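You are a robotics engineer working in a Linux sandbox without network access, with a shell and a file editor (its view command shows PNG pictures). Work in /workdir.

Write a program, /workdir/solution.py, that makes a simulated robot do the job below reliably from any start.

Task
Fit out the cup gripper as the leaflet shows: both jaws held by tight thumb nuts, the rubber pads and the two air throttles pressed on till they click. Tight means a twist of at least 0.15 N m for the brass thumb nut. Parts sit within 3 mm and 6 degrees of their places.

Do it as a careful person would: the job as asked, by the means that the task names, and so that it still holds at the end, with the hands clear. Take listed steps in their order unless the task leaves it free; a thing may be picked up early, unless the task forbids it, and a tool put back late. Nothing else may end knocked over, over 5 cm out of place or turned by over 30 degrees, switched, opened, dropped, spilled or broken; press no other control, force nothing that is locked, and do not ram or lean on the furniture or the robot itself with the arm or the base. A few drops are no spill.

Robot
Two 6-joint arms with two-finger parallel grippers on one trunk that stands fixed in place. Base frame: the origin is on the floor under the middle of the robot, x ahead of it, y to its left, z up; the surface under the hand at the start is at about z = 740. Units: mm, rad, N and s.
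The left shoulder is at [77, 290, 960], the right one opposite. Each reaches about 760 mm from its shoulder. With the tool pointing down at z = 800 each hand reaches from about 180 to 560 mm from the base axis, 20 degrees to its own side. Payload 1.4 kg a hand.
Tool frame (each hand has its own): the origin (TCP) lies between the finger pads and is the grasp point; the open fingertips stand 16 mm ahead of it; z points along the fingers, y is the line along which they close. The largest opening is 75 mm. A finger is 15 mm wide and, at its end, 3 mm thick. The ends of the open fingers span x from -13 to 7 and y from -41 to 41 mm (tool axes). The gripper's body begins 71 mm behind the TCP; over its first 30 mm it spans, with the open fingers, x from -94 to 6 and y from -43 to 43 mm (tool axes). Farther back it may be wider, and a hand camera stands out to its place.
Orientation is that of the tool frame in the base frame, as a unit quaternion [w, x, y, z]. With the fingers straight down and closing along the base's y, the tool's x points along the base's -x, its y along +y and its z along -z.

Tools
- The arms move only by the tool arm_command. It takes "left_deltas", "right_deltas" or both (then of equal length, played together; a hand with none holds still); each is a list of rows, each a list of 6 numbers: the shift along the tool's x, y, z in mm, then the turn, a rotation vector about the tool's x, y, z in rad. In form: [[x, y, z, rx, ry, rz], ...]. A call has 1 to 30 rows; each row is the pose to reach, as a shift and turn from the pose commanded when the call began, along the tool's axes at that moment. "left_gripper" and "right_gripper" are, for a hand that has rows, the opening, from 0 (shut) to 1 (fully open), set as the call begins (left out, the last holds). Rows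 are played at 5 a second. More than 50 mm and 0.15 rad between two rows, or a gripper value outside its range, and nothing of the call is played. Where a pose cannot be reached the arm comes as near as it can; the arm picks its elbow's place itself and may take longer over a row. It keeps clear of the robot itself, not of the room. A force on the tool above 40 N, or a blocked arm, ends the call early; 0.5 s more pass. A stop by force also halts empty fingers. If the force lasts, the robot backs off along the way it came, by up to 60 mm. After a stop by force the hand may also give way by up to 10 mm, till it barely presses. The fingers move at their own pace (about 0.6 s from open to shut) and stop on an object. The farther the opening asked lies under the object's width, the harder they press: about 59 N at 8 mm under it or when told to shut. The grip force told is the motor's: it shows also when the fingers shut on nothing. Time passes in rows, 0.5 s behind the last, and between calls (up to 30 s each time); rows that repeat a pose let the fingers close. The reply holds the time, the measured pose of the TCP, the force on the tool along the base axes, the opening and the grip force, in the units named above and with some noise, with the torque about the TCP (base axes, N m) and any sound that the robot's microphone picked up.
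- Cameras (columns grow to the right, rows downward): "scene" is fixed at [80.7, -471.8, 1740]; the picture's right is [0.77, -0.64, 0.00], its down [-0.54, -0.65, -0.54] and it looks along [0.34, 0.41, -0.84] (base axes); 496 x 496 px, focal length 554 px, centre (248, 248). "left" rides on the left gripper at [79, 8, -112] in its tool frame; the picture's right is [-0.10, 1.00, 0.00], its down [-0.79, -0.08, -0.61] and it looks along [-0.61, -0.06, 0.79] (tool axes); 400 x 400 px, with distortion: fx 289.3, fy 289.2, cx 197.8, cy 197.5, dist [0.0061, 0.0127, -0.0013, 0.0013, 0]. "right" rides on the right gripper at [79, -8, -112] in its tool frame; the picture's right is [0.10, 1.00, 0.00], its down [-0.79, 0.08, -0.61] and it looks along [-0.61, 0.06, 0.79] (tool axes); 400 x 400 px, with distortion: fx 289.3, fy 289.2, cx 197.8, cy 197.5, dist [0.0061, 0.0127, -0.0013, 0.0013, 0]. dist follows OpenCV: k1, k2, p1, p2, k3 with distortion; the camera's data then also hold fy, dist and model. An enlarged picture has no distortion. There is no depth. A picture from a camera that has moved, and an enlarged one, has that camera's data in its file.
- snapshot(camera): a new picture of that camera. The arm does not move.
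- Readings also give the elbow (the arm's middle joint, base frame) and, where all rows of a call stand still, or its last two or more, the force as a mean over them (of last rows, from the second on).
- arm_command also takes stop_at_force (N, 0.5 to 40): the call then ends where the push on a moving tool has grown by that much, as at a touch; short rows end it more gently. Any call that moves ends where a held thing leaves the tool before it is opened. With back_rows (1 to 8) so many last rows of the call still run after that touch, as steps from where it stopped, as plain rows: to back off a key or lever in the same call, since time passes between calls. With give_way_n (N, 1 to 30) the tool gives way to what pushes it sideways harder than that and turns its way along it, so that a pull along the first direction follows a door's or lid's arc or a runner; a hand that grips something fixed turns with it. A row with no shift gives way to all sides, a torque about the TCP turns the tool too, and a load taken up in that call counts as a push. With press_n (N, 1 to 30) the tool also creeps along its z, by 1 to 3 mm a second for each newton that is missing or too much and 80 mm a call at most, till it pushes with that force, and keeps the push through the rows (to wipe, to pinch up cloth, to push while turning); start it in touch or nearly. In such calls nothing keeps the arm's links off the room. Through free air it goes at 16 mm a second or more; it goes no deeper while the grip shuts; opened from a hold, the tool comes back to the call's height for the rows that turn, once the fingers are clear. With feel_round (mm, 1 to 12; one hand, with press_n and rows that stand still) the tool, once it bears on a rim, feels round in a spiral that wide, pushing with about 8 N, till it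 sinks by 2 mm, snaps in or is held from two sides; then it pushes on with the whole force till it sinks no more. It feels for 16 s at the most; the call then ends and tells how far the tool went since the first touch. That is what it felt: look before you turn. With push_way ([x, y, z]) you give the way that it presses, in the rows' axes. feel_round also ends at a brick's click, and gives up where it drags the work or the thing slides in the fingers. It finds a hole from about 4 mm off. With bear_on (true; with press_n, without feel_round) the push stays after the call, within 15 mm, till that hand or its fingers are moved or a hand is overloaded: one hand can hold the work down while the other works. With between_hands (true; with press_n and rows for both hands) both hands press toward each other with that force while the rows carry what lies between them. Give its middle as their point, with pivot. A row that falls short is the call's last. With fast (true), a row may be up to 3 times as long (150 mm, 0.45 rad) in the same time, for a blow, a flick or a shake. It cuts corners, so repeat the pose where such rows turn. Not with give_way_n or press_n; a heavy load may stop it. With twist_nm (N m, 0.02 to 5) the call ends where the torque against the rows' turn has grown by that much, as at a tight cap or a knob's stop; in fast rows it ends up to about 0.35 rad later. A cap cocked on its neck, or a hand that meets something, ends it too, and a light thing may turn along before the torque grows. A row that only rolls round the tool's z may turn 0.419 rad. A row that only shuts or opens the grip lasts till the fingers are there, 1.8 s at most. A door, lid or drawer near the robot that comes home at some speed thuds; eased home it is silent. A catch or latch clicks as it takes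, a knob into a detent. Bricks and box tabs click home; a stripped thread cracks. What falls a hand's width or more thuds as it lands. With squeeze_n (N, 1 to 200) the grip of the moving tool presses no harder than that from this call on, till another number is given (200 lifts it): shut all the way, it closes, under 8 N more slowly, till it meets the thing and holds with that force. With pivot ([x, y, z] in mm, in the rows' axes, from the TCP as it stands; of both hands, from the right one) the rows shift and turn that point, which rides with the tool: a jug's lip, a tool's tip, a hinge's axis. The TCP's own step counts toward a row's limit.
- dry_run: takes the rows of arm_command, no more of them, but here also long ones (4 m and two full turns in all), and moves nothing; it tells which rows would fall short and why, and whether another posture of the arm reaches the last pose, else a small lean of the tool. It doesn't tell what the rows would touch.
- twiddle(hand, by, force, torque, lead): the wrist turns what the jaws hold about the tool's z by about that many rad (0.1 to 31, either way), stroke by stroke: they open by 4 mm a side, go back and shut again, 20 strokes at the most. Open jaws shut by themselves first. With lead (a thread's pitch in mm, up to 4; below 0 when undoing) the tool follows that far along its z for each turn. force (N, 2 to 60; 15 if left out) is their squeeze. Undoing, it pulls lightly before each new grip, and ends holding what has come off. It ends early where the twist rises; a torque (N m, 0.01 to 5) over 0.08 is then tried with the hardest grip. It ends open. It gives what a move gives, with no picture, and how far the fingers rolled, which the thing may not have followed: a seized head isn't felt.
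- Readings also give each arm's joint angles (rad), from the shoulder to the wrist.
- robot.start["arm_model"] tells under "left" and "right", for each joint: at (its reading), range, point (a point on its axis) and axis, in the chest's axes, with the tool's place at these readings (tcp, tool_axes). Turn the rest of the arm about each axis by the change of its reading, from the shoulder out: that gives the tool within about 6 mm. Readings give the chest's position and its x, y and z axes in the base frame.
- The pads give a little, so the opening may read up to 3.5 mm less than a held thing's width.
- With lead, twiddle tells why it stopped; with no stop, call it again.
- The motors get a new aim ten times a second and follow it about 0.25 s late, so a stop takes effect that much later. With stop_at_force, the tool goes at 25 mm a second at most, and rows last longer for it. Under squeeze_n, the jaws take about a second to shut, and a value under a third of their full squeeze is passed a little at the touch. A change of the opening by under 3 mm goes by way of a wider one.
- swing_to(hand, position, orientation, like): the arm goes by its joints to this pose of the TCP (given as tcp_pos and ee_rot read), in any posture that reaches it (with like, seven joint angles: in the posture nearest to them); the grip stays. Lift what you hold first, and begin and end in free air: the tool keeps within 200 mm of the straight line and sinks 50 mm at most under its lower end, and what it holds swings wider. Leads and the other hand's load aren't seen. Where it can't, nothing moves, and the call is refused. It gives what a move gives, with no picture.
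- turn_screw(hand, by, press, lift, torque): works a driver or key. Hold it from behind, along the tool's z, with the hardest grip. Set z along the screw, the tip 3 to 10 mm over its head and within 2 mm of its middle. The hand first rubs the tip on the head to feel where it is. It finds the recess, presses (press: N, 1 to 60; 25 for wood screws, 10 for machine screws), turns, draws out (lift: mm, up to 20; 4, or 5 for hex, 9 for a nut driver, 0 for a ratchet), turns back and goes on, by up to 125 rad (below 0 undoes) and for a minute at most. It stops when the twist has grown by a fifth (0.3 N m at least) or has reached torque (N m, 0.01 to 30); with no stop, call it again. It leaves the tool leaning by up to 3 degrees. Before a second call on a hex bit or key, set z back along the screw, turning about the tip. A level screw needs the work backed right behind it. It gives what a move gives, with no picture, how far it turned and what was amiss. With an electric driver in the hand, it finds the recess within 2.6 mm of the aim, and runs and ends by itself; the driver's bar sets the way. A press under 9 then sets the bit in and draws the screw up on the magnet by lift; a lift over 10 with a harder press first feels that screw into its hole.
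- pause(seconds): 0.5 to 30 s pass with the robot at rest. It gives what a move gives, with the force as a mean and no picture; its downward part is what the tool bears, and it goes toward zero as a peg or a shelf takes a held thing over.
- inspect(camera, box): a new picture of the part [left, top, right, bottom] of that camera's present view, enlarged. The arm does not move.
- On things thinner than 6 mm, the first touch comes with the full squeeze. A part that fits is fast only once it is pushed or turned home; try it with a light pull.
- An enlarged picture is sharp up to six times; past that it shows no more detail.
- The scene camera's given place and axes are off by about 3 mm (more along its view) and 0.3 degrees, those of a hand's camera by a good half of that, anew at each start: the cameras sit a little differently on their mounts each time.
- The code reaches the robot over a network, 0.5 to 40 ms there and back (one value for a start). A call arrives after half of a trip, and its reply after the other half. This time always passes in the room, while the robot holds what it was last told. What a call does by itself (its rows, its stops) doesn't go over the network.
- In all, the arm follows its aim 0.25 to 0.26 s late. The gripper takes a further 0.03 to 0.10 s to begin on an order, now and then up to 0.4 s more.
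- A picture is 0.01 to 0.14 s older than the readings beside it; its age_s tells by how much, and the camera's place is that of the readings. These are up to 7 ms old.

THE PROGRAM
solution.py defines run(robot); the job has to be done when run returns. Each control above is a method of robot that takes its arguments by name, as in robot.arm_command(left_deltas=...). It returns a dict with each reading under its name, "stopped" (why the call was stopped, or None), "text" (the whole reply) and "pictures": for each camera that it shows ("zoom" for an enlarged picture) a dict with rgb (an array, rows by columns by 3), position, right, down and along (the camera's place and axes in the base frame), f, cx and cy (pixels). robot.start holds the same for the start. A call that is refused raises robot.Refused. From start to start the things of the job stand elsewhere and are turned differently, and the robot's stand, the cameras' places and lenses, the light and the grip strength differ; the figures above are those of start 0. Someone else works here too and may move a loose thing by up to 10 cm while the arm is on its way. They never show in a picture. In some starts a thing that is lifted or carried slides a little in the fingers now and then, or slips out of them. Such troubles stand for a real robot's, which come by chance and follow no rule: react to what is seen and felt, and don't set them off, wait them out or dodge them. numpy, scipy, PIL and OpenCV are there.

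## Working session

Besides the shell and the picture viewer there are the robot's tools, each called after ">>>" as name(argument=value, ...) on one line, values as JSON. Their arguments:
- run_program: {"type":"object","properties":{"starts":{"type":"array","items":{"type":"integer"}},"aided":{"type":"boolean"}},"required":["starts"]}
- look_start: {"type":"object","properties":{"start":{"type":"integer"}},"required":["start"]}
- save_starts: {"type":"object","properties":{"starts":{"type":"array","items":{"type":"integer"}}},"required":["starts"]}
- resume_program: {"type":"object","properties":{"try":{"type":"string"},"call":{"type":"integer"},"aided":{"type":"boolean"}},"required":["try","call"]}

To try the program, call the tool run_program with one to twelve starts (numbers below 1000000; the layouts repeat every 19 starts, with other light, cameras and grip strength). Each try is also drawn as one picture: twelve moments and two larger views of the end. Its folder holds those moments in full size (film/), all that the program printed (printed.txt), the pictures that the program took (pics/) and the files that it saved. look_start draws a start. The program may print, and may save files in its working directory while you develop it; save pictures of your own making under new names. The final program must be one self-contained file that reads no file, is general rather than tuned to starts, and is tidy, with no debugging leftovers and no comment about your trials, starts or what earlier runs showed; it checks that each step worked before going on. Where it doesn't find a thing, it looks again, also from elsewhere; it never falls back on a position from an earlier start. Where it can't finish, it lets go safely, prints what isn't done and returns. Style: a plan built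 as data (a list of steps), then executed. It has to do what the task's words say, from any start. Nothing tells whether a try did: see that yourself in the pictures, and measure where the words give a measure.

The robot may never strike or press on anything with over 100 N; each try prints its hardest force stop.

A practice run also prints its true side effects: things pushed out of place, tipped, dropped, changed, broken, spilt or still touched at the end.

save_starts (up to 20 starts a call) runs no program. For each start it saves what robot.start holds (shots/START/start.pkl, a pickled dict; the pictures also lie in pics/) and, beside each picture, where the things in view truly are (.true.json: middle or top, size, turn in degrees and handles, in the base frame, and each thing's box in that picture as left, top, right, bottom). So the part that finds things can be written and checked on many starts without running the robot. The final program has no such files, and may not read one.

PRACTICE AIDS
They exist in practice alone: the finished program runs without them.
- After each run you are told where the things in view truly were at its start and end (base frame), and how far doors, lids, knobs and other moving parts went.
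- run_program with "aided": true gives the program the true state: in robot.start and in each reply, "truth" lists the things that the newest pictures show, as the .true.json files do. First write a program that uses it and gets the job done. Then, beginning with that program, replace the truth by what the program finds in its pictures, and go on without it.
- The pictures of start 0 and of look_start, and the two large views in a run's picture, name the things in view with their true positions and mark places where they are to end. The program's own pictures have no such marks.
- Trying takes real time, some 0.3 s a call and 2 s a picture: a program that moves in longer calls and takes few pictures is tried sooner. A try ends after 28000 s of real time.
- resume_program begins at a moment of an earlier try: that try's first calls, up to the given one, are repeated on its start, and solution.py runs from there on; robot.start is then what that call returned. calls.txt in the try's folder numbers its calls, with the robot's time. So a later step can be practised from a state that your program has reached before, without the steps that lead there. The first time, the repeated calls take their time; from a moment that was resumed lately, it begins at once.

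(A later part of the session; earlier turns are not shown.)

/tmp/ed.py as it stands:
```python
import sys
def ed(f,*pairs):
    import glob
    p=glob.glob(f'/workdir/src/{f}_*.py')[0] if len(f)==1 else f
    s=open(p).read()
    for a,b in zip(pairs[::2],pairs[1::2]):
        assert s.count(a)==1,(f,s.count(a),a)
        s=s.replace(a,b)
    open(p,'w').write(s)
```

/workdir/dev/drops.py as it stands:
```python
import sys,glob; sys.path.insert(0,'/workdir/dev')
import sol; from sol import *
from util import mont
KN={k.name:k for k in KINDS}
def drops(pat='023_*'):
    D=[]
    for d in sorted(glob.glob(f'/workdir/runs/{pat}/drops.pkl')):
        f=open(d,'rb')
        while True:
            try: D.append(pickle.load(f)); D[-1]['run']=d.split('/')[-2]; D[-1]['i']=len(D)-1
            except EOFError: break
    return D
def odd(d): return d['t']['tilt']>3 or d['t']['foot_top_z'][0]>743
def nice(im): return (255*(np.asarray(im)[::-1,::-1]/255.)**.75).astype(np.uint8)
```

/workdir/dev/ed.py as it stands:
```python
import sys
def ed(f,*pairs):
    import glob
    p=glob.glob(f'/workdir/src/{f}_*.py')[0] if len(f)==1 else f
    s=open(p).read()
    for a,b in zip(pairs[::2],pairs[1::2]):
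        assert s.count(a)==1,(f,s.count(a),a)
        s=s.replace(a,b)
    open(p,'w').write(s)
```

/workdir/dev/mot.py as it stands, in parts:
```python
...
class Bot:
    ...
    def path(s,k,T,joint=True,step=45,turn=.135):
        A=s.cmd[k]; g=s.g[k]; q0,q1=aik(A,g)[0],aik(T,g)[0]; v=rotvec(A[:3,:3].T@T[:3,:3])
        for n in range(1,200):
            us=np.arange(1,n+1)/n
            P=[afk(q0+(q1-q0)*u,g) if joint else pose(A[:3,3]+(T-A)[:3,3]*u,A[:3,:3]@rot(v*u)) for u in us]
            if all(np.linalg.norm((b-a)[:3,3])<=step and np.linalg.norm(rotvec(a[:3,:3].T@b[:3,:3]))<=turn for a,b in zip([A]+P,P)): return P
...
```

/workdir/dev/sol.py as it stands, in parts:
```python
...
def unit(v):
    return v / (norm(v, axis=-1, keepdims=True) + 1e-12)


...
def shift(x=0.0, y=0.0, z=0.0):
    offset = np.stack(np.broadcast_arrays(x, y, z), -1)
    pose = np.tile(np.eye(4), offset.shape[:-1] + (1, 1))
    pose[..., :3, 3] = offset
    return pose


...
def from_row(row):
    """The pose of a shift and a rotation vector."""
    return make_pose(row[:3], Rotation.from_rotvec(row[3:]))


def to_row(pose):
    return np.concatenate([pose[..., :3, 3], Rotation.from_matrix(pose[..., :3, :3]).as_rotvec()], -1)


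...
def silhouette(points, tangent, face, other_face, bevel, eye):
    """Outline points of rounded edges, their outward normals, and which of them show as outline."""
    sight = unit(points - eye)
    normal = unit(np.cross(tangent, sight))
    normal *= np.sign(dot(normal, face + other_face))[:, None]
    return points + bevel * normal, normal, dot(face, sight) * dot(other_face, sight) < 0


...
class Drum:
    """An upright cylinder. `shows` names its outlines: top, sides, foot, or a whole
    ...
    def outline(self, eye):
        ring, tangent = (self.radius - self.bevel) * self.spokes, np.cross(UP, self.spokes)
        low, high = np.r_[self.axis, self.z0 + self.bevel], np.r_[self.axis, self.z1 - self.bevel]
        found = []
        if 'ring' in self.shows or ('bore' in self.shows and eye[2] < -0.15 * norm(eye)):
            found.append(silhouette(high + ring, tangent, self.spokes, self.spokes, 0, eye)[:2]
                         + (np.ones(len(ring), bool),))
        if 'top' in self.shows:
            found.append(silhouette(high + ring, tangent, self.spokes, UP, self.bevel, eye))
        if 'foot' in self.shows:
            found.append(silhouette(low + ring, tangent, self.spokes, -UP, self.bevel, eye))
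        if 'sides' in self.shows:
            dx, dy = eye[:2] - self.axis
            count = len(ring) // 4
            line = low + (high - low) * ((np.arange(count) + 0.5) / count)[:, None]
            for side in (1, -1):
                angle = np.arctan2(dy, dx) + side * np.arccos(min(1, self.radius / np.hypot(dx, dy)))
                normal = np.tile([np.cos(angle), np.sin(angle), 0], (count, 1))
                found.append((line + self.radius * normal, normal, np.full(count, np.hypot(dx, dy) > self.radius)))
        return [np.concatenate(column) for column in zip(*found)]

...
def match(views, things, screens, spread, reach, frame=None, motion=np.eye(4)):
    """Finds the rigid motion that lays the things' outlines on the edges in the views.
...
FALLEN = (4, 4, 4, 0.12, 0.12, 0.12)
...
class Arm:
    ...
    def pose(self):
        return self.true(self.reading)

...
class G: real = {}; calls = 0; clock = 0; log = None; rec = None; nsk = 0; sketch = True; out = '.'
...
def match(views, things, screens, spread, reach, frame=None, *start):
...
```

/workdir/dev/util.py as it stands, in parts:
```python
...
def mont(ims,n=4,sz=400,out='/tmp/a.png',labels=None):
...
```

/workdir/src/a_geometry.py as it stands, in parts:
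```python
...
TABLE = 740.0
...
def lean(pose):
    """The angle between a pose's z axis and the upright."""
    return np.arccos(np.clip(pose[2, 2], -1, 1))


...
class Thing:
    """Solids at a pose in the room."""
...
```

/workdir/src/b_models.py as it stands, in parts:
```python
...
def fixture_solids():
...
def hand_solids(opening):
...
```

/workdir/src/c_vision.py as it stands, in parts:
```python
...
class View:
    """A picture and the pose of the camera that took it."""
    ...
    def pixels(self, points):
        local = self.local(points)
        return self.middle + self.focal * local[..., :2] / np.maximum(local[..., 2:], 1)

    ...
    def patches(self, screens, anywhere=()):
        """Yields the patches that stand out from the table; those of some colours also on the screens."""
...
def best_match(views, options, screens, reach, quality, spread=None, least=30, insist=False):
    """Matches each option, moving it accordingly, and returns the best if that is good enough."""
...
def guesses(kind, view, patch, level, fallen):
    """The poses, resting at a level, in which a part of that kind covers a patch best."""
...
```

```bash
cd /workdir/dev && python3 - <<'EOF'
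from ed import ed
ed('a','''        if 'ring' in self.shows or ('bore' in self.shows and eye[2] < -0.15 * norm(eye)):
            found.append(silhouette(high + ring, tangent, self.spokes, self.spokes, 0, eye)[:2]
                         + (np.ones(len(ring), bool),))
''','''        if self.shows in ('ring', 'bore'):
            found.append(silhouette(high + ring, tangent, self.spokes, self.spokes, 0, eye)[:2]
                         + (np.full(len(ring), self.shows == 'ring' or unit(eye)[Z] < -0.15),))
''')
EOF
cd /workdir; cat src/?_*.py dev/hooks.py > dev/sol.py; python3 /tmp/r1.py . 1
```

```text
3 1 rubber pad true 90 got 1 q0.89 n79 s4.3 | alt 162 q0.53 n103 s1.4 [-25.  12.  -0.] 6 0.1 0.5s
4 1 rubber pad true 88 got 88 q1.00 n96 s5.9 | alt 76 q0.97 n96 s5.6 [ 8. -4. -4.] 6 0.0 0.4s
7 1 thumb nut no patch
8 1 right jaw true 90 got 94 q0.71 n130 s3.5 | alt 158 q0.54 n131 s1.6 [ 4. -7. -1.] 30 1.9 2.8s
9 1 left jaw true 173 got 173 q0.82 n113 s4.5 | alt 90 q0.70 n151 s3.7 [ 5. -5. -0.] 30 1.8 3.1s
10 1 red throttle no patch
11 1 blue throttle true 90 got 114 q0.28 n103 s-1.2 | alt 87 q0.28 n114 s-1.3 [  9. -17.   2.] 11 0.1 1.1s
12 1 rubber pad true 90 got 90 q1.00 n96 s5.9 | alt 96 q0.77 n120 s4.0 [ -1. -14.  -3.] 10 0.0 0.8s
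15 1 rubber pad no guess
20 1 red throttle true 90 got 93 q0.83 n127 s4.8 | alt 84 q0.55 n115 s1.6 [ 9. 16. -1.] 14 0.0 0.9s
27 1 thumb nut true 90 got 90 q0.92 n152 s6.4 | alt 89 q0.61 n132 s2.5 [ 6.  9. -0.] 14 0.0 0.6s
29 1 red throttle true 90 got 91 q0.95 n124 s6.1 | alt 86 q0.63 n114 s2.5 [15.  1.  1.] 13 0.0 0.7s
30 1 blue throttle true 90 got 92 q0.97 n125 s6.4 | alt 87 q0.72 n113 s3.4 [14.  1.  1.] 14 0.0 1.0s
36 1 thumb nut true 9 got 6 q0.79 n161 s4.9 | alt 173 q0.68 n139 s3.3 [13.  3.  2.] 14 0.0 0.8s
42 1 rubber pad true 90 got 90 q0.84 n95 s4.3 | alt 93 q0.63 n120 s2.6 [-4.  3. -4.] 8 0.0 0.5s
44 1 rubber pad true 180 got 1 q0.96 n95 s5.4 | alt 177 q0.80 n120 s4.4 [-4.  5. -2.] 6 0.0 0.3s
47 1 right jaw true 21 got 21 q0.99 n163 s7.5 | alt 71 q0.54 n160 s1.7 [-4.  2. -3.] 30 1.8 2.5s
53 1 rubber pad no patch
55 1 thumb nut true 0 got 2 q0.67 n126 s3.0 | alt 113 q0.51 n96 s1.1 [ 3. 17. -2.] 14 0.0 0.6s
56 1 left jaw no guess
61 1 rubber pad true 0 got 1 q1.00 n69 s5.0 | alt 72 q0.52 n56 s0.9 [ 0. 15. -2.] 12 0.0 0.8s
63 1 thumb nut true 180 got 1 q0.77 n160 s4.7 | alt 175 q0.73 n137 s3.9 [ 4. 16. -2.] 14 0.1 0.8s
65 1 left jaw true 90 got 91 q0.66 n163 s3.4 | alt 67 q0.43 n170 s0.4 [2. 6. 7.] 25 2.4 3.2s
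66 1 red throttle true 0 got 88 q0.25 n112 s-1.6 | alt 97 q0.24 n107 s-1.6 [  3.  20. -14.] 6 0.1 0.5s
67 1 blue throttle no guess
69 1 rubber pad true 90 got 90 q1.00 n96 s5.9 | alt 96 q0.75 n120 s3.8 [ 4.  5. -5.] 10 0.1 0.7s
70 1 rubber pad true 90 got 90 q0.97 n96 s5.6 | alt 90 q0.77 n120 s4.0 [ 1.  8. -6.] 6 0.0 0.3s
72 1 thumb nut true 90 got 96 q0.72 n141 s3.8 | alt 88 q0.61 n164 s2.7 [4. 8. 0.] 14 0.0 0.7s
73 1 right jaw true 19 got 18 q0.93 n160 s6.7 | alt 64 q0.43 n168 s0.4 [ 3.  3. -4.] 30 2.0 2.8s
```

```bash
cd /workdir; cat > /tmp/r2.py <<'EOF'
import sys; sys.path.insert(0,'/workdir/dev')
from drops import *
import shutil
G.out='/tmp'; G.sketch=False; shutil.rmtree('/tmp/sk',ignore_errors=True)
D=drops(); ims=[]
for i,si,want in ((44,1,180),(44,2,180),(63,1,180),(63,2,180),(72,1,90),(72,2,90),(8,1,90),(65,1,90)):
    d=D[i]; sh=d['shots'][si]; kind=KN[d['kind']]; V=[View(p,sh['cam']) for p in sh['pics']]; c=np.array(d['t']['centre'])
    S=[Thing(hand_solids(75),sh['hand']),Thing(fixture_solids(),d['fixture'])]
    p=max([p for p in V[0].patches(S,[kind.colour]) if p.colour==kind.colour and len(p.pixels)>20 and norm(p.pixels-V[0].pixels(c),axis=1).min()<14],key=lambda p:len(p.pixels))
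    O=[o for o in guesses(kind,V[0],p,TABLE,True) if abs(np.degrees(lean(o.pose))-want)<25]
    b=best_match([V[1]],O,S,6,.3); G.sketch=True; G.calls=len(ims); best_match([V[1]],[b],S,3,.3); G.sketch=False
    im=cv2.imread(sorted(glob.glob('/tmp/sk/*'))[-1])[:,:,::-1]
    if kind.round: u=(600-1.5*V[1].pixels(b.centre)).clip(160,440).astype(int); im=im[u[1]-160:u[1]+160,u[0]-160:u[0]+160]
    ims.append(im)
mont(ims,4,400)
EOF
python3 /tmp/r2.py && echo ok
```

```text
ok
```

View /tmp/a.png

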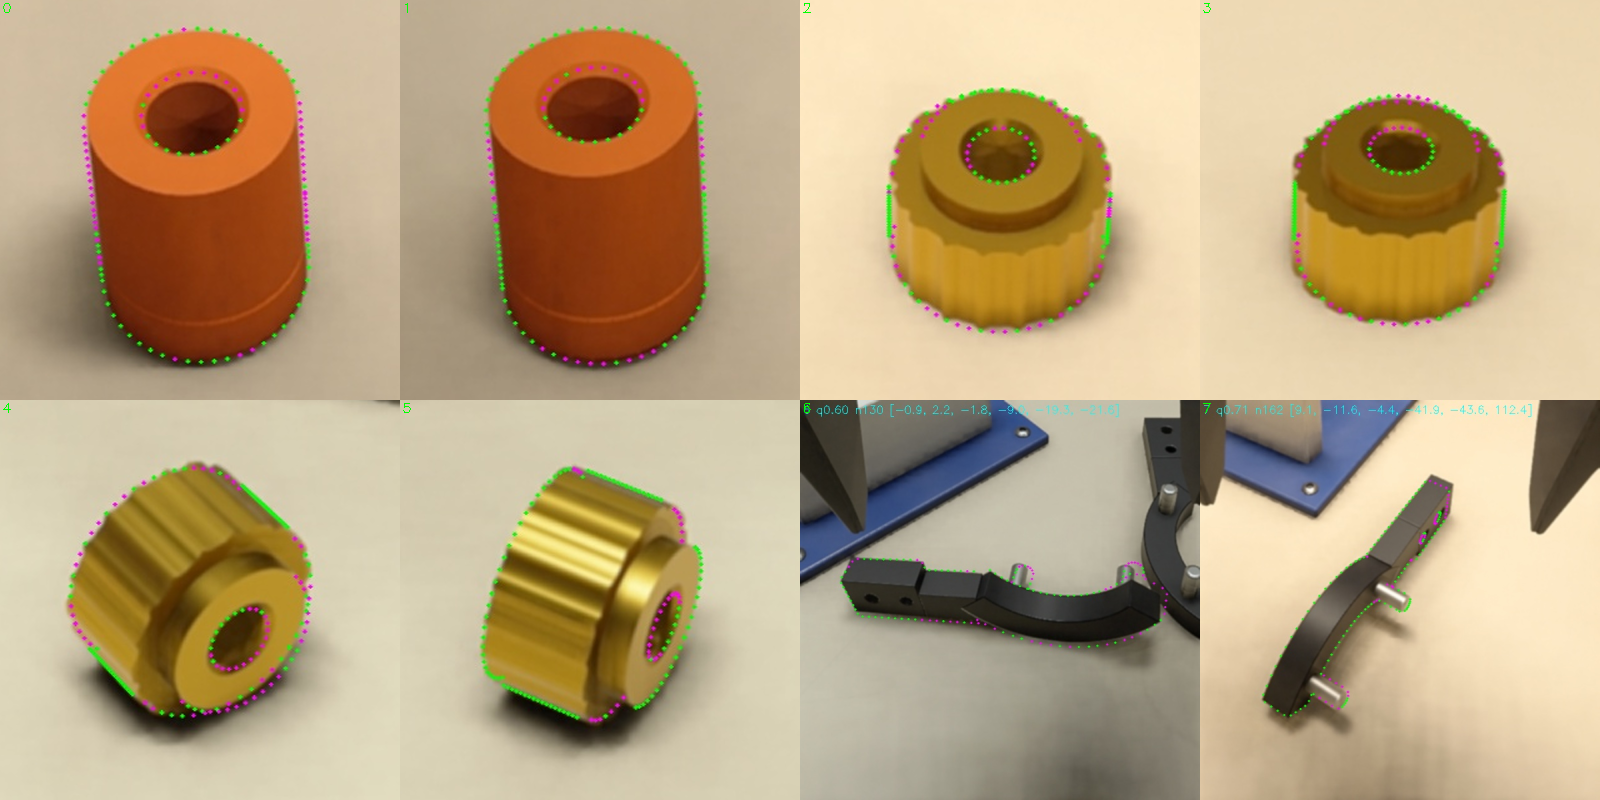

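```bash
cd /workdir/dev && python3 - <<'EOF'
from ed import ed
ed('b','''              Drum(0, 0, 3.3, 0, 0, 'any', 'bore', 24)]''','''              Drum(0, 0, 8.0, 0, 0, 'any', 'bore', 32),
              Drum(0, 0, 3.9, 0, 0, 'any', 'bore', 24)]''',"Drum(0, 0, 4.6, 0, 0, 'any', 'bore', 24)","Drum(0, 0, 4.35, 0.55, 0.55, 'any', 'bore', 40)")
EOF
cd /workdir; cat src/?_*.py dev/hooks.py > dev/sol.py; python3 /tmp/r1.py 'pad|nut' 012 all | awk '{t=$6; g=$8; if ($5=="no" || (t-g)^2>200 || substr($11,2)-substr($17,2)<0.9) print; else n++} END{print n" fine"}'
cat > /tmp/r3.py <<'EOF'
import sys; sys.path.insert(0,'/workdir/dev')
from drops import *
import shutil
G.out='/tmp'; G.sketch=False; shutil.rmtree('/tmp/sk',ignore_errors=True)
D=drops(); ims=[]; rng=np.random.default_rng(0)
for i,si in itertools.product((8,9,65),(0,1,2)):
    d=D[i]; sh=d['shots'][si]; kind=KN[d['kind']]; V=[View(p,sh['cam']) for p in sh['pics']]; c=np.array(d['t']['centre'])
    S=[Thing(hand_solids(75),sh['hand']),Thing(fixture_solids(),d['fixture'])]
    p=max([p for p in V[0].patches(S,[kind.colour]) if p.colour==kind.colour and len(p.pixels)>20 and norm(p.pixels-V[0].pixels(c),axis=1).min()<14],key=lambda p:len(p.pixels))
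    O=guesses(kind,V[0],p,TABLE,True)
    b=best_match([V[1]],O,S,8,.3)
    if b is None: print(i,si,None); continue
    m=match([V[1]],[b],S,FALLEN,1); q=[m.quality]; P0=b.pose
    for k in range(20):
        o=Thing(b.solids,b.pose@shift(*b.middle)@from_row(rng.normal(size=6)*(2.5,2.5,2.5,.15,.03,.03))@shift(*-b.middle))
        m=match([V[1]],[o],S,FALLEN,3); q.append(m.quality)
        if m.quality>=max(q): b.pose=m.motion@o.pose
    print(i,si,np.array(q),np.degrees(lean(b.pose)).round(),to_row(inv(P0@shift(*b.middle))@b.pose@shift(*b.middle)))
    G.sketch=True; G.calls=len(ims); best_match([V[1]],[b],S,1,.3); G.sketch=False
    ims.append(cv2.imread(sorted(glob.glob('/tmp/sk/*'))[-1])[:,:,::-1])
mont(ims,3,520)
EOF
python3 /tmp/r3.py
```

```text
3 0 rubber pad true 90 got 1 q0.98 n84 s5.3 | alt 69 q0.67 n83 s2.5 [-25.  11.  -1.] 12 0.0 0.9s
3 1 rubber pad true 90 got 1 q0.89 n79 s4.3 | alt 157 q0.50 n119 s1.0 [-25.  12.  -0.] 6 0.1 0.4s
3 2 rubber pad true 90 got 1 q1.00 n96 s5.9 | alt 178 q0.71 n136 s3.6 [-25.  10.  -1.] 8 0.0 0.5s
4 0 rubber pad true 88 got 88 q1.00 n96 s5.9 | alt 78 q0.96 n96 s5.5 [ 8. -5. -5.] 6 0.0 0.3s
4 1 rubber pad true 88 got 88 q1.00 n96 s5.9 | alt 76 q0.97 n96 s5.6 [ 8. -4. -4.] 6 0.0 0.3s
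4 2 rubber pad true 88 got 72 q0.88 n96 s4.7 | alt 93 q0.87 n95 s4.6 [ 9. -5. -3.] 10 0.0 0.9s
7 0 thumb nut no patch
7 1 thumb nut no patch
7 2 thumb nut no patch
15 0 rubber pad no guess
15 1 rubber pad no guess
15 2 rubber pad no patch
16 1 thumb nut no patch
22 1 rubber pad no patch
24 1 rubber pad no patch
26 2 thumb nut no patch
27 2 thumb nut true 90 got 92 q0.62 n152 s2.8 | alt 87 q0.60 n152 s2.4 [-4.  9.  0.] 2 0.0 0.1s
44 1 rubber pad true 180 got 178 q0.93 n136 s6.1 | alt 1 q0.96 n95 s5.4 [-6.  5. -0.] 6 0.0 0.3s
53 0 rubber pad no patch
53 1 rubber pad no patch
53 2 rubber pad no patch
55 0 thumb nut true 0 got 95 q0.55 n40 s0.9 | alt 85 q0.29 n34 s-0.6 [ 15.  17. -11.] 2 0.0 0.1s
55 2 thumb nut true 0 got 2 q0.62 n115 s2.3 | alt 93 q0.57 n99 s1.6 [ 5. 19. -3.] 14 0.0 0.6s
61 2 rubber pad no guess
114 fine
8 0 [0.92 0.92 0.92 0.42 0.92 0.92 0.92 0.92 0.92 0.71 0.92 0.92 0.33 0.92 0.92 0.92 0.92 0.92 0.92 0.5  0.92] 91.0 [ 1.08 -6.74  5.14 -0.03 -0.13 -0.17]
8 1 [0.62 0.95 0.95 0.95 0.49 0.95 0.95 0.95 0.95 0.95 0.9  0.95 0.95 0.95 0.95 0.95 0.95 0.76 0.95 0.95 0.31] 90.0 [ 6.12 -9.34  9.94 -0.14  0.08  0.14]
8 2 [0.88 0.89 0.88 0.88 0.89 0.88 0.45 0.89 0.22 0.89 0.89 0.25 0.89 0.89 0.89 0.89 0.89 0.89 0.89 0.41 0.88] 90.0 [ 0.74 -0.78  0.61  0.    0.    0.  ]
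9 0 [0.5  0.22 0.5  0.67 0.67 0.67 0.67 0.67 0.37 0.42 0.67 0.3  0.49 0.53 0.67 0.67 0.68 0.68 0.28 0.26 0.29] 89.0 [ 4.02 10.62 -8.52 -0.13 -0.09 -0.15]
9 1 [0.81 0.82 0.81 0.57 0.81 0.81 0.82 0.29 0.81 0.82 0.82 0.81 0.81 0.82 0.82 0.81 0.81 0.82 0.81 0.81 0.58] 173.0 [-0.02  0.02  0.03 -0.   -0.    0.  ]
9 2 [0.86 0.71 0.86 0.46 0.87 0.32 0.86 0.75 0.42 0.59 0.86 0.87 0.85 0.85 0.86 0.85 0.71 0.86 0.72 0.86 0.26] 173.0 [-0.1   0.21  0.22 -0.   -0.    0.  ]
65 0 [0.55 0.52 0.55 0.5  0.47 0.58 0.43 0.44 0.42 0.64 0.58 0.37 0.59 0.45 0.59 0.65 0.67 0.67 0.68 0.7  0.7 ] 91.0 [  1.79 -13.09  -3.36  -0.02  -0.05   0.19]
65 1 [0.66 0.96 0.64 0.96 0.47 0.96 0.96 0.96 0.96 0.96 0.54 0.96 0.96 0.96 0.8  0.96 0.23 0.7  0.96 0.52 0.96] 89.0 [  6.37 -13.95  -4.88  -0.04  -0.05   0.14]
65 2 None
```

View /tmp/a.png

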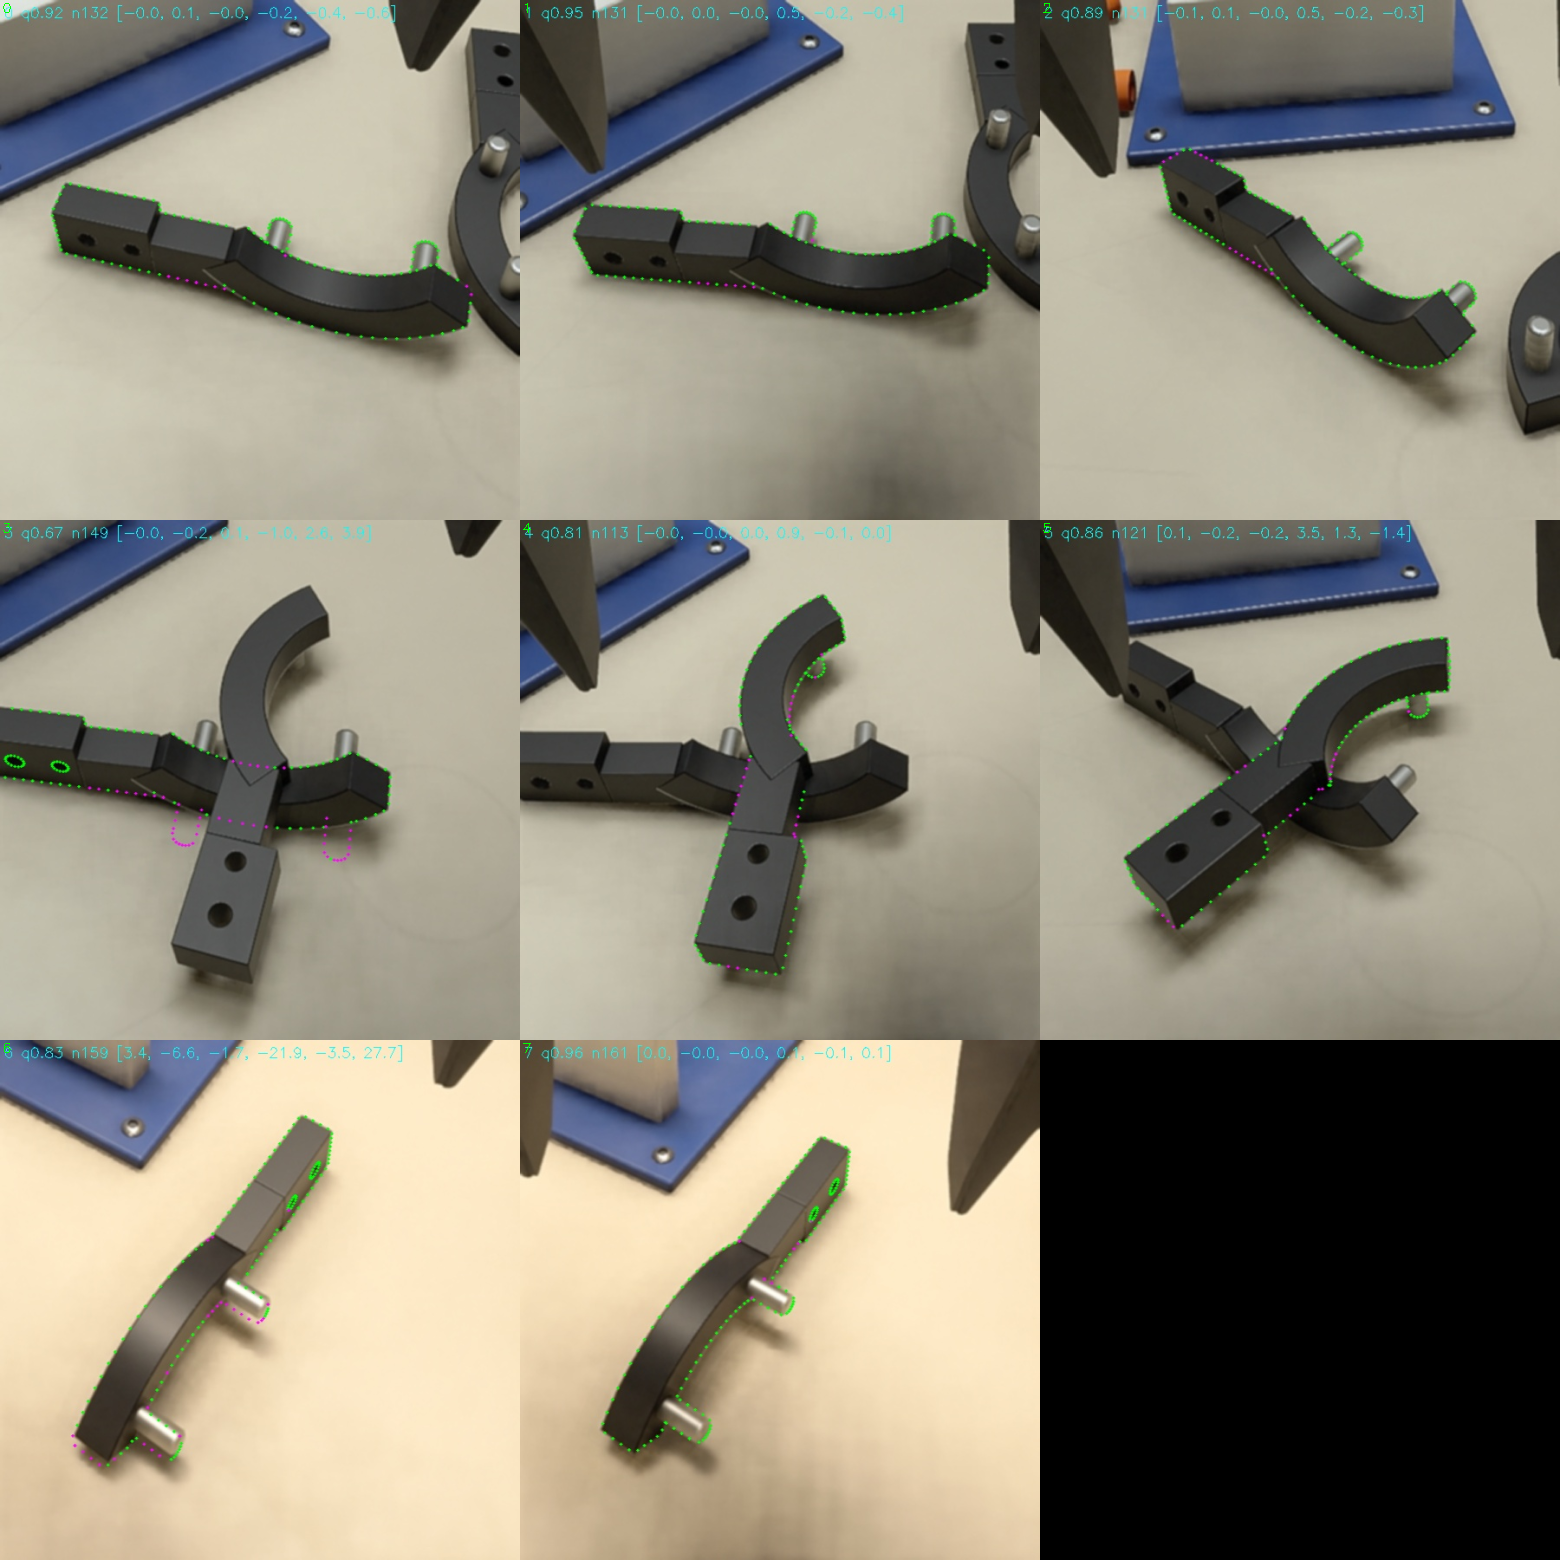

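```bash
cd /workdir && wc -l src/*.py && cat src/a_geometry.py src/b_models.py
```

```text
  232 src/a_geometry.py
  106 src/b_models.py
  245 src/c_vision.py
  233 src/d_arm.py
  257 src/e_bench.py
  371 src/f_skills.py
   51 src/g_plan.py
 1495 total
"""Fits out the cup gripper: two jaws, two thumb nuts, four rubber pads, two air throttles.

Everything is found with the hand cameras, by matching the outlines of solid models to the
pictures. The fixture doubles as the target on which the arms' joint readings are corrected.
The job is the list PLAN at the end of this file; each step is checked before the next begins.
Poses are 4 x 4 matrices; units are mm, rad and N.
"""
import copy
import itertools
from collections import Counter, namedtuple

import cv2
import numpy as np
from numpy.linalg import inv, norm
from scipy.ndimage import gaussian_filter1d
from scipy.optimize import least_squares
from scipy.spatial import ConvexHull
from scipy.spatial.transform import Rotation

TABLE = 740.0
X, Y, Z = range(3)
UP = np.array([0.0, 0.0, 1.0])


class Setback(Exception):
    """An action did not go as planned; the step may be tried again."""


# ---------------------------------------------------------------- poses

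def unit(v):
    return v / (norm(v, axis=-1, keepdims=True) + 1e-12)


def dot(a, b):
    return (a * b).sum(-1)


def shift(x=0.0, y=0.0, z=0.0):
    offset = np.stack(np.broadcast_arrays(x, y, z), -1)
    pose = np.tile(np.eye(4), offset.shape[:-1] + (1, 1))
    pose[..., :3, 3] = offset
    return pose


def turn(axis, angle):
    pose = np.tile(np.eye(4), np.shape(angle) + (1, 1))
    i, j = (axis + 1) % 3, (axis + 2) % 3
    pose[..., i, i] = pose[..., j, j] = np.cos(angle)
    pose[..., j, i], pose[..., i, j] = np.sin(angle), -np.sin(angle)
    return pose


def make_pose(position, rotation):
    pose = shift(*position)
    pose[:3, :3] = rotation.as_matrix()
    return pose


def from_row(row):
    """The pose of a shift and a rotation vector."""
    return make_pose(row[:3], Rotation.from_rotvec(row[3:]))


def to_row(pose):
    return np.concatenate([pose[..., :3, 3], Rotation.from_matrix(pose[..., :3, :3]).as_rotvec()], -1)


def apply(pose, points):
    return np.asarray(points, float) @ pose[:3, :3].T + pose[:3, 3]


def heading(pose):
    return np.arctan2(pose[1, 0], pose[0, 0])


def lean(pose):
    """The angle between a pose's z axis and the upright."""
    return np.arccos(np.clip(pose[2, 2], -1, 1))


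# ---------------------------------------------------------------- solids

def silhouette(points, tangent, face, other_face, bevel, eye):
    """Outline points of rounded edges, their outward normals, and which of them show as outline."""
    sight = unit(points - eye)
    normal = unit(np.cross(tangent, sight))
    normal *= np.sign(dot(normal, face + other_face))[:, None]
    return points + bevel * normal, normal, dot(face, sight) * dot(other_face, sight) < 0


class Prism:
    """A convex solid between two polygons. Without a colour it only hides and blocks.

    `marks` tells how many outline points the edges get: of the top, the sides and the foot.
    """

    def __init__(self, top, foot, colour=None, marks=(8, 4, 8), bevel=0.0):
        top, foot = np.array(top, float), np.array(foot, float)
        self.colour, self.bevel, self.corners = colour, bevel, np.vstack([top, foot])
        self.planes = np.unique(ConvexHull(self.corners).equations.round(6), axis=0)
        face = unit(np.cross(np.roll(top, -1, 0) - top, foot - top))
        face *= np.sign(dot(top - self.corners.mean(0), face))[:, None]
        before, up = np.roll(face, 1, 0), np.tile(UP, (len(top), 1))
        inward = -bevel * (face + before) / (1 + dot(face, before))[:, None]
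        top, foot = top + inward - bevel * up, foot + inward + bevel * up
        counts = np.concatenate([np.broadcast_to(m, len(top)) for m in marks])
        edge = np.repeat(np.arange(len(counts)), counts)
        along = np.concatenate([(np.arange(n) + 0.5) / max(n, 1) for n in counts])
        start = np.vstack([top, foot, foot])[edge]
        end = np.vstack([np.roll(top, -1, 0), top, np.roll(foot, -1, 0)])[edge]
        self.edges = (start + (end - start) * along[:, None], unit(end - start),
                      np.vstack([face] * 3)[edge], np.vstack([up, before, -up])[edge])

    def outline(self, eye):
        return silhouette(*self.edges, self.bevel, eye)

    def hides(self, eye, points, slack):
        rate = (points - eye) @ self.planes[:, :3].T + 1e-9
        cut = -(self.planes[:, :3] @ eye + self.planes[:, 3] + slack) / rate
        return np.where(rate < 0, cut, 0).max(1).clip(0) < np.where(rate > 0, cut, 1).min(1).clip(None, 1)

    def distance(self, points):
        return (points @ self.planes[:, :3].T + self.planes[:, 3]).max(1)


def slab(polygon, z0, z1, *args, **kwargs):
    return Prism([(*p, z1) for p in polygon], [(*p, z0) for p in polygon], *args, **kwargs)


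def box(x0, x1, y0, y1, *args, **kwargs):
    return slab([(x0, y0), (x1, y0), (x1, y1), (x0, y1)], *args, **kwargs)


class Drum:
    """An upright cylinder. `shows` names its outlines: top, sides, foot, or a whole
    circle that shows from above (ring) or from below (bore)."""

    def __init__(self, x, y, radius, z0, z1, colour=None, shows='top sides', marks=16, bevel=0.0):
        self.axis, self.radius, self.z0, self.z1 = np.array([x, y], float), radius, z0, z1
        self.colour, self.shows, self.bevel = colour, shows, bevel
        angle = (np.arange(marks) + 0.5) * 2 * np.pi / marks
        self.spokes = np.c_[np.cos(angle), np.sin(angle), np.zeros(marks)]
        self.corners = np.vstack([(x, y, z) + radius * self.spokes[::marks // 8] for z in (z0, z1)])

    def outline(self, eye):
        ring, tangent = (self.radius - self.bevel) * self.spokes, np.cross(UP, self.spokes)
        low, high = np.r_[self.axis, self.z0 + self.bevel], np.r_[self.axis, self.z1 - self.bevel]
        found = []
        if self.shows in ('ring', 'bore'):
            found.append(silhouette(high + ring, tangent, self.spokes, self.spokes, 0, eye)[:2]
                         + (np.full(len(ring), self.shows == 'ring' or unit(eye)[Z] < -0.15),))
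        if 'top' in self.shows:
            found.append(silhouette(high + ring, tangent, self.spokes, UP, self.bevel, eye))
        if 'foot' in self.shows:
            found.append(silhouette(low + ring, tangent, self.spokes, -UP, self.bevel, eye))
        if 'sides' in self.shows:
            dx, dy = eye[:2] - self.axis
            count = len(ring) // 4
            line = low + (high - low) * ((np.arange(count) + 0.5) / count)[:, None]
            for side in (1, -1):
                angle = np.arctan2(dy, dx) + side * np.arccos(min(1, self.radius / np.hypot(dx, dy)))
                normal = np.tile([np.cos(angle), np.sin(angle), 0], (count, 1))
                found.append((line + self.radius * normal, normal, np.full(count, np.hypot(dx, dy) > self.radius)))
        return [np.concatenate(column) for column in zip(*found)]

    def hides(self, eye, points, slack):
        if self.z1 - self.z0 <= 2 * slack:
            return np.zeros(len(points), bool)
        ray, start = points - eye + 1e-9, eye[:2] - self.axis
        a, b = dot(ray[:, :2], ray[:, :2]), ray[:, :2] @ start
        root = np.sqrt(np.maximum(b * b - a * (start @ start - (self.radius - slack) ** 2), 0))
        cuts = np.sort([(z - eye[2]) / ray[:, 2] for z in (self.z0 + slack, self.z1 - slack)], 0)
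        return np.maximum((-b - root) / a, cuts[0]).clip(0) < np.minimum((root - b) / a, cuts[1]).clip(None, 1)

    def distance(self, points):
        return np.maximum(norm(points[:, :2] - self.axis, axis=1) - self.radius,
                          np.maximum(points[:, 2] - self.z1, self.z0 - points[:, 2]))


class Thing:
    """Solids at a pose in the room."""

    def __init__(self, solids, pose, kind=None):
        self.solids, self.pose, self.kind = solids, pose, kind
        self.corners = np.vstack([solid.corners for solid in solids])
        self.middle = (self.corners.min(0) + self.corners.max(0)) / 2
        self.radius = norm(self.corners - self.middle, axis=1).max()

    @property
    def centre(self):
        return apply(self.pose, self.middle)

    @property
    def points(self):
        return apply(self.pose, self.corners)

    def outline(self, eye):
        """Outline points that show against the rest of the thing, their normals and colours."""
        eye = apply(inv(self.pose), eye)
        found = []
        for index, solid in enumerate(self.solids):
            if solid.colour:
                points, normals, shows = solid.outline(eye)
                found.append((points[shows], normals[shows], np.full(shows.sum(), index)))
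        points, normals, owner = (np.concatenate(column) for column in zip(*found))
        colours = np.array([solid.colour or '' for solid in self.solids])[owner]
        beyond, free = 2 * (points + 0.8 * normals) - eye, np.ones(len(points), bool)
        for index, solid in enumerate(self.solids):
            alike = (colours == solid.colour) & (colours != 'any')
            free &= ~solid.hides(eye, np.where(alike[:, None], beyond, points), 0.6) | (owner == index)
        return apply(self.pose, points[free]), normals[free] @ self.pose[:3, :3].T, colours[free]

    def hides(self, eye, points, slack=0.0):
        hidden = norm(np.cross(unit(points - eye), self.centre - eye), axis=1) < self.radius - slack
        if hidden.any():
            back = inv(self.pose)
            eye, points = apply(back, eye), apply(back, points[hidden])
            hidden[hidden] = np.any([solid.hides(eye, points, slack) for solid in self.solids], 0)
        return hidden

    def distance(self, points, enough=40.0):
        """How far points (in an array of any shape) are from the thing, told up to `enough`."""
        result = np.full(points.shape[:-1], enough)
        low, high = self.points.min(0) - enough, self.points.max(0) + enough
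        near = ((points > low) & (points < high)).all(-1)
        if near.any():
            local = apply(inv(self.pose), points[near])
            result[near] = np.min([solid.distance(local) for solid in self.solids], 0).clip(None, enough)
        return result


# ---------------------------------------------------------------- the kit

# The fixture's frame: the middle of its plate, on the table, x toward the air ports.
SLIDER_Y, SLIDER_TOP, BODY_TOP = 33.0, 65.9, 58.1
STUD_X, STUD_TOP = 25.7, 87.1
PORT_X, PORT_SEAT, PORT_TOP = 77.7, 62.0, 72.7
# A jaw's frame: the foot of its stud hole, x toward its root.
JAW_HEIGHT, PIN_TOP = 13.8, 30.4
PINS = ((-63.85, 9.7), (-115.1, 6.3))


def fixture_solids():
    solids = [box(-106.9, 106.9, -84.7, 84.7, 0, 7.75, 'blue', (20, 0, 20), 1.0),
              box(-80.1, -64.5, -61.7, 61.7, 7.75, SLIDER_TOP, 'any', (12, 4, 0), 1.0),
              box(-2.45, 95.7, -60.1, 60.1, 7.75, BODY_TOP, 'any', (15, 4, 0), 3.0),
              box(-2.55, -2.45, -34.5, 34.5, 36.1, 51.7, 'dark', (12, 4, 12))]
    for y, colour in ((SLIDER_Y, 'blue'), (-SLIDER_Y, 'red')):
        solids += [box(0.7, 39.5, y - 14.8, y + 14.8, BODY_TOP, SLIDER_TOP, 'dark', bevel=0.6),
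                   Drum(STUD_X, y, 2.87, SLIDER_TOP, STUD_TOP, 'any', bevel=1.2),
                   Drum(STUD_X - 17.1, y, 2.7, SLIDER_TOP, 72.8, 'any', 'sides', 8, 1.2),
                   Drum(PORT_X, y, 14.8, BODY_TOP + 0.1, BODY_TOP + 0.1, colour, 'ring', 32),
                   Drum(PORT_X, y, 8.0, BODY_TOP, PORT_SEAT),
                   Drum(PORT_X, y, 3.74, PORT_SEAT, PORT_TOP, 'any', bevel=1.0)]
    return solids


def jaw_solids(side):
    """A jaw whose arc bulges toward +y (side 1) or -y (side -1)."""
    def piece(polygon, rim, upright):
        return slab(np.multiply(polygon, (1, side)), 0, JAW_HEIGHT, 'dark', (rim, upright, rim), 0.3)

    def arc(radius, angle):
        return -86.85 + radius * np.sin(angle), -33.0 + radius * np.cos(angle)

    solids = [piece([(-24, -11.9), (12, -11.9), (12, 11.9), (-24, 11.9), (-24, -5.75)],
                    (10, 8, 10, 0, 2), (4, 4, 4, 0, 0)),
              piece([(-50, -5.75), (-24, -5.75), (-24, 11.9), (-52, 11.9)], (8, 0, 8, 0), 0)]
    angles = np.linspace(-0.902, 0.902, 13)
    for a, b in zip(angles, angles[1:]):
        tip = 4 * (a == angles[0])
        solids.append(piece([arc(40.4, a), arc(40.4, b), arc(56.55, b), arc(56.55, a)],
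                            (2, 0, 2, tip), (tip, 0, 0, tip)))
    solids += [Drum(x, side * y, 4.05, JAW_HEIGHT, PIN_TOP, 'any', bevel=2.25) for x, y in PINS]
    return solids + [Drum(x, 0, radius, JAW_HEIGHT, JAW_HEIGHT, 'any', 'ring')
                     for x, radius in ((0, 3.45), (-17.1, 3.0))]


def throttle_solids(colour):
    return [Drum(0, 0, 8.8, 0, 11, colour, 'sides foot', 48),
            Drum(0, 0, 8.8, 10, 19.15, colour, 'top sides', 40, 0.4),
            Drum(0, 0, 7.0, 19.15, 26.05, 'any', bevel=0.8),
            Drum(0, 0, 2.5, 26.05, 29.8),
            Drum(0, 0, 5.0, 29.8, 35.1, 'any', marks=24, bevel=0.8)]


NUT_SOLIDS = [Drum(0, 0, 8.0, 0, 3.36, 'brass', 'foot', 48),
              Drum(0, 0, 10.93, 4.5, 13, 'brass', 'sides', 72),
              Drum(0, 0, 10.6, 3.36, 4.5, 'brass', 'foot', 48),
              Drum(0, 0, 10.6, 13, 14, 'any', 'ring', 56),
              Drum(0, 0, 3.3, 14, 14, 'any', 'ring', 24),
              Drum(0, 0, 8.0, 0, 0, 'any', 'bore', 32),
              Drum(0, 0, 3.9, 0, 0, 'any', 'bore', 24)]
PAD_SOLIDS = [Drum(0, 0, 9.89, 0, 14, 'orange', 'sides foot', 48, 0.4),
              Drum(0, 0, 9.89, 10, 25.7, 'orange', 'top sides', 48, 2.4),
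              Drum(0, 0, 4.35, 0.55, 0.55, 'any', 'bore', 40)]

# A part is gripped across `width` at `grip_x`, with the fingertips `grip_z` above its foot.
# Its foot meets its pin at `entry` above its seat, and a light push takes it below `rest`.
Kind = namedtuple('Kind', 'name colour solids round width grip_x grip_z entry rest')
LEFT_JAW = Kind('left jaw', 'dark', jaw_solids(1), False, 23.8, -11, 3.5, STUD_TOP - SLIDER_TOP, 1.8)
RIGHT_JAW = LEFT_JAW._replace(name='right jaw', solids=jaw_solids(-1))
NUT = Kind('thumb nut', 'brass', NUT_SOLIDS, True, 21.4, 0, 3.5, STUD_TOP - SLIDER_TOP - JAW_HEIGHT, 6.8)
PAD = Kind('rubber pad', 'orange', PAD_SOLIDS, True, 19.8, 0, 7.0, PIN_TOP - JAW_HEIGHT, 5.0)
BLUE_THROTTLE = Kind('blue throttle', 'blue', throttle_solids('blue'), True, 17.6, 0, 9.5, PORT_TOP - PORT_SEAT, 5.0)
RED_THROTTLE = BLUE_THROTTLE._replace(name='red throttle', colour='red', solids=throttle_solids('red'))
KINDS = (LEFT_JAW, RIGHT_JAW, NUT, PAD, BLUE_THROTTLE, RED_THROTTLE)

# Sections of a finger in the tool frame: z, x of its back, y of its inner and outer faces.
FINGER = np.array([(13.2, -6.0, -0.2, 2.5), (0.2, -18.1, 0.1, 4.8), (-13.8, -30.6, 0.85, 7.3),
                   (-32.8, -47.3, 1.9, 15.1), (-53, -95, 2.0, 24), (-71, -95, 2.0, 24)])
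FINGER_FRONT = 6.6


def hand_solids(opening):
    solids = [box(-94, 9, -62, 62, -100, -64)]
    for side in (1, -1):
        sections = [[(x, side * (opening / 2 + y), z) for x, y in
                     ((back, inner), (FINGER_FRONT, inner), (FINGER_FRONT, outer), (back, outer))]
                    for z, back, inner, outer in FINGER]
        solids += [Prism(sections[i], sections[i + 1], 'dark' if i < 3 else None, (4 * (i == 0), 10, 0))
                   for i in range(len(FINGER) - 1)]
    return solids


def hand_points(opening):
    """Points on the fingers, the gripper's body, the camera and its rod."""
    points = list(itertools.product((-94, -44, 7), (-45, -15, 15, 45), (-70,)))
    cube = list(itertools.product((-12, 0, 12), (-20, -7, 7, 20), (-12, 12)))
    points += [*apply(shift(87, 0, -123) @ turn(Y, -0.66), cube), *((x, 0, -118) for x in (30, 45, 60))]
    for z in np.linspace(-53, 13, 9):
        back, outer = (np.interp(z, FINGER[::-1, 0], FINGER[::-1, column]) for column in (1, 3))
        across = [side * (opening / 2 + y) for side in (1, -1) for y in (0, outer)]
        points += itertools.product(np.linspace(back, FINGER_FRONT, 3), across, (z,))
    return np.array(points)
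```

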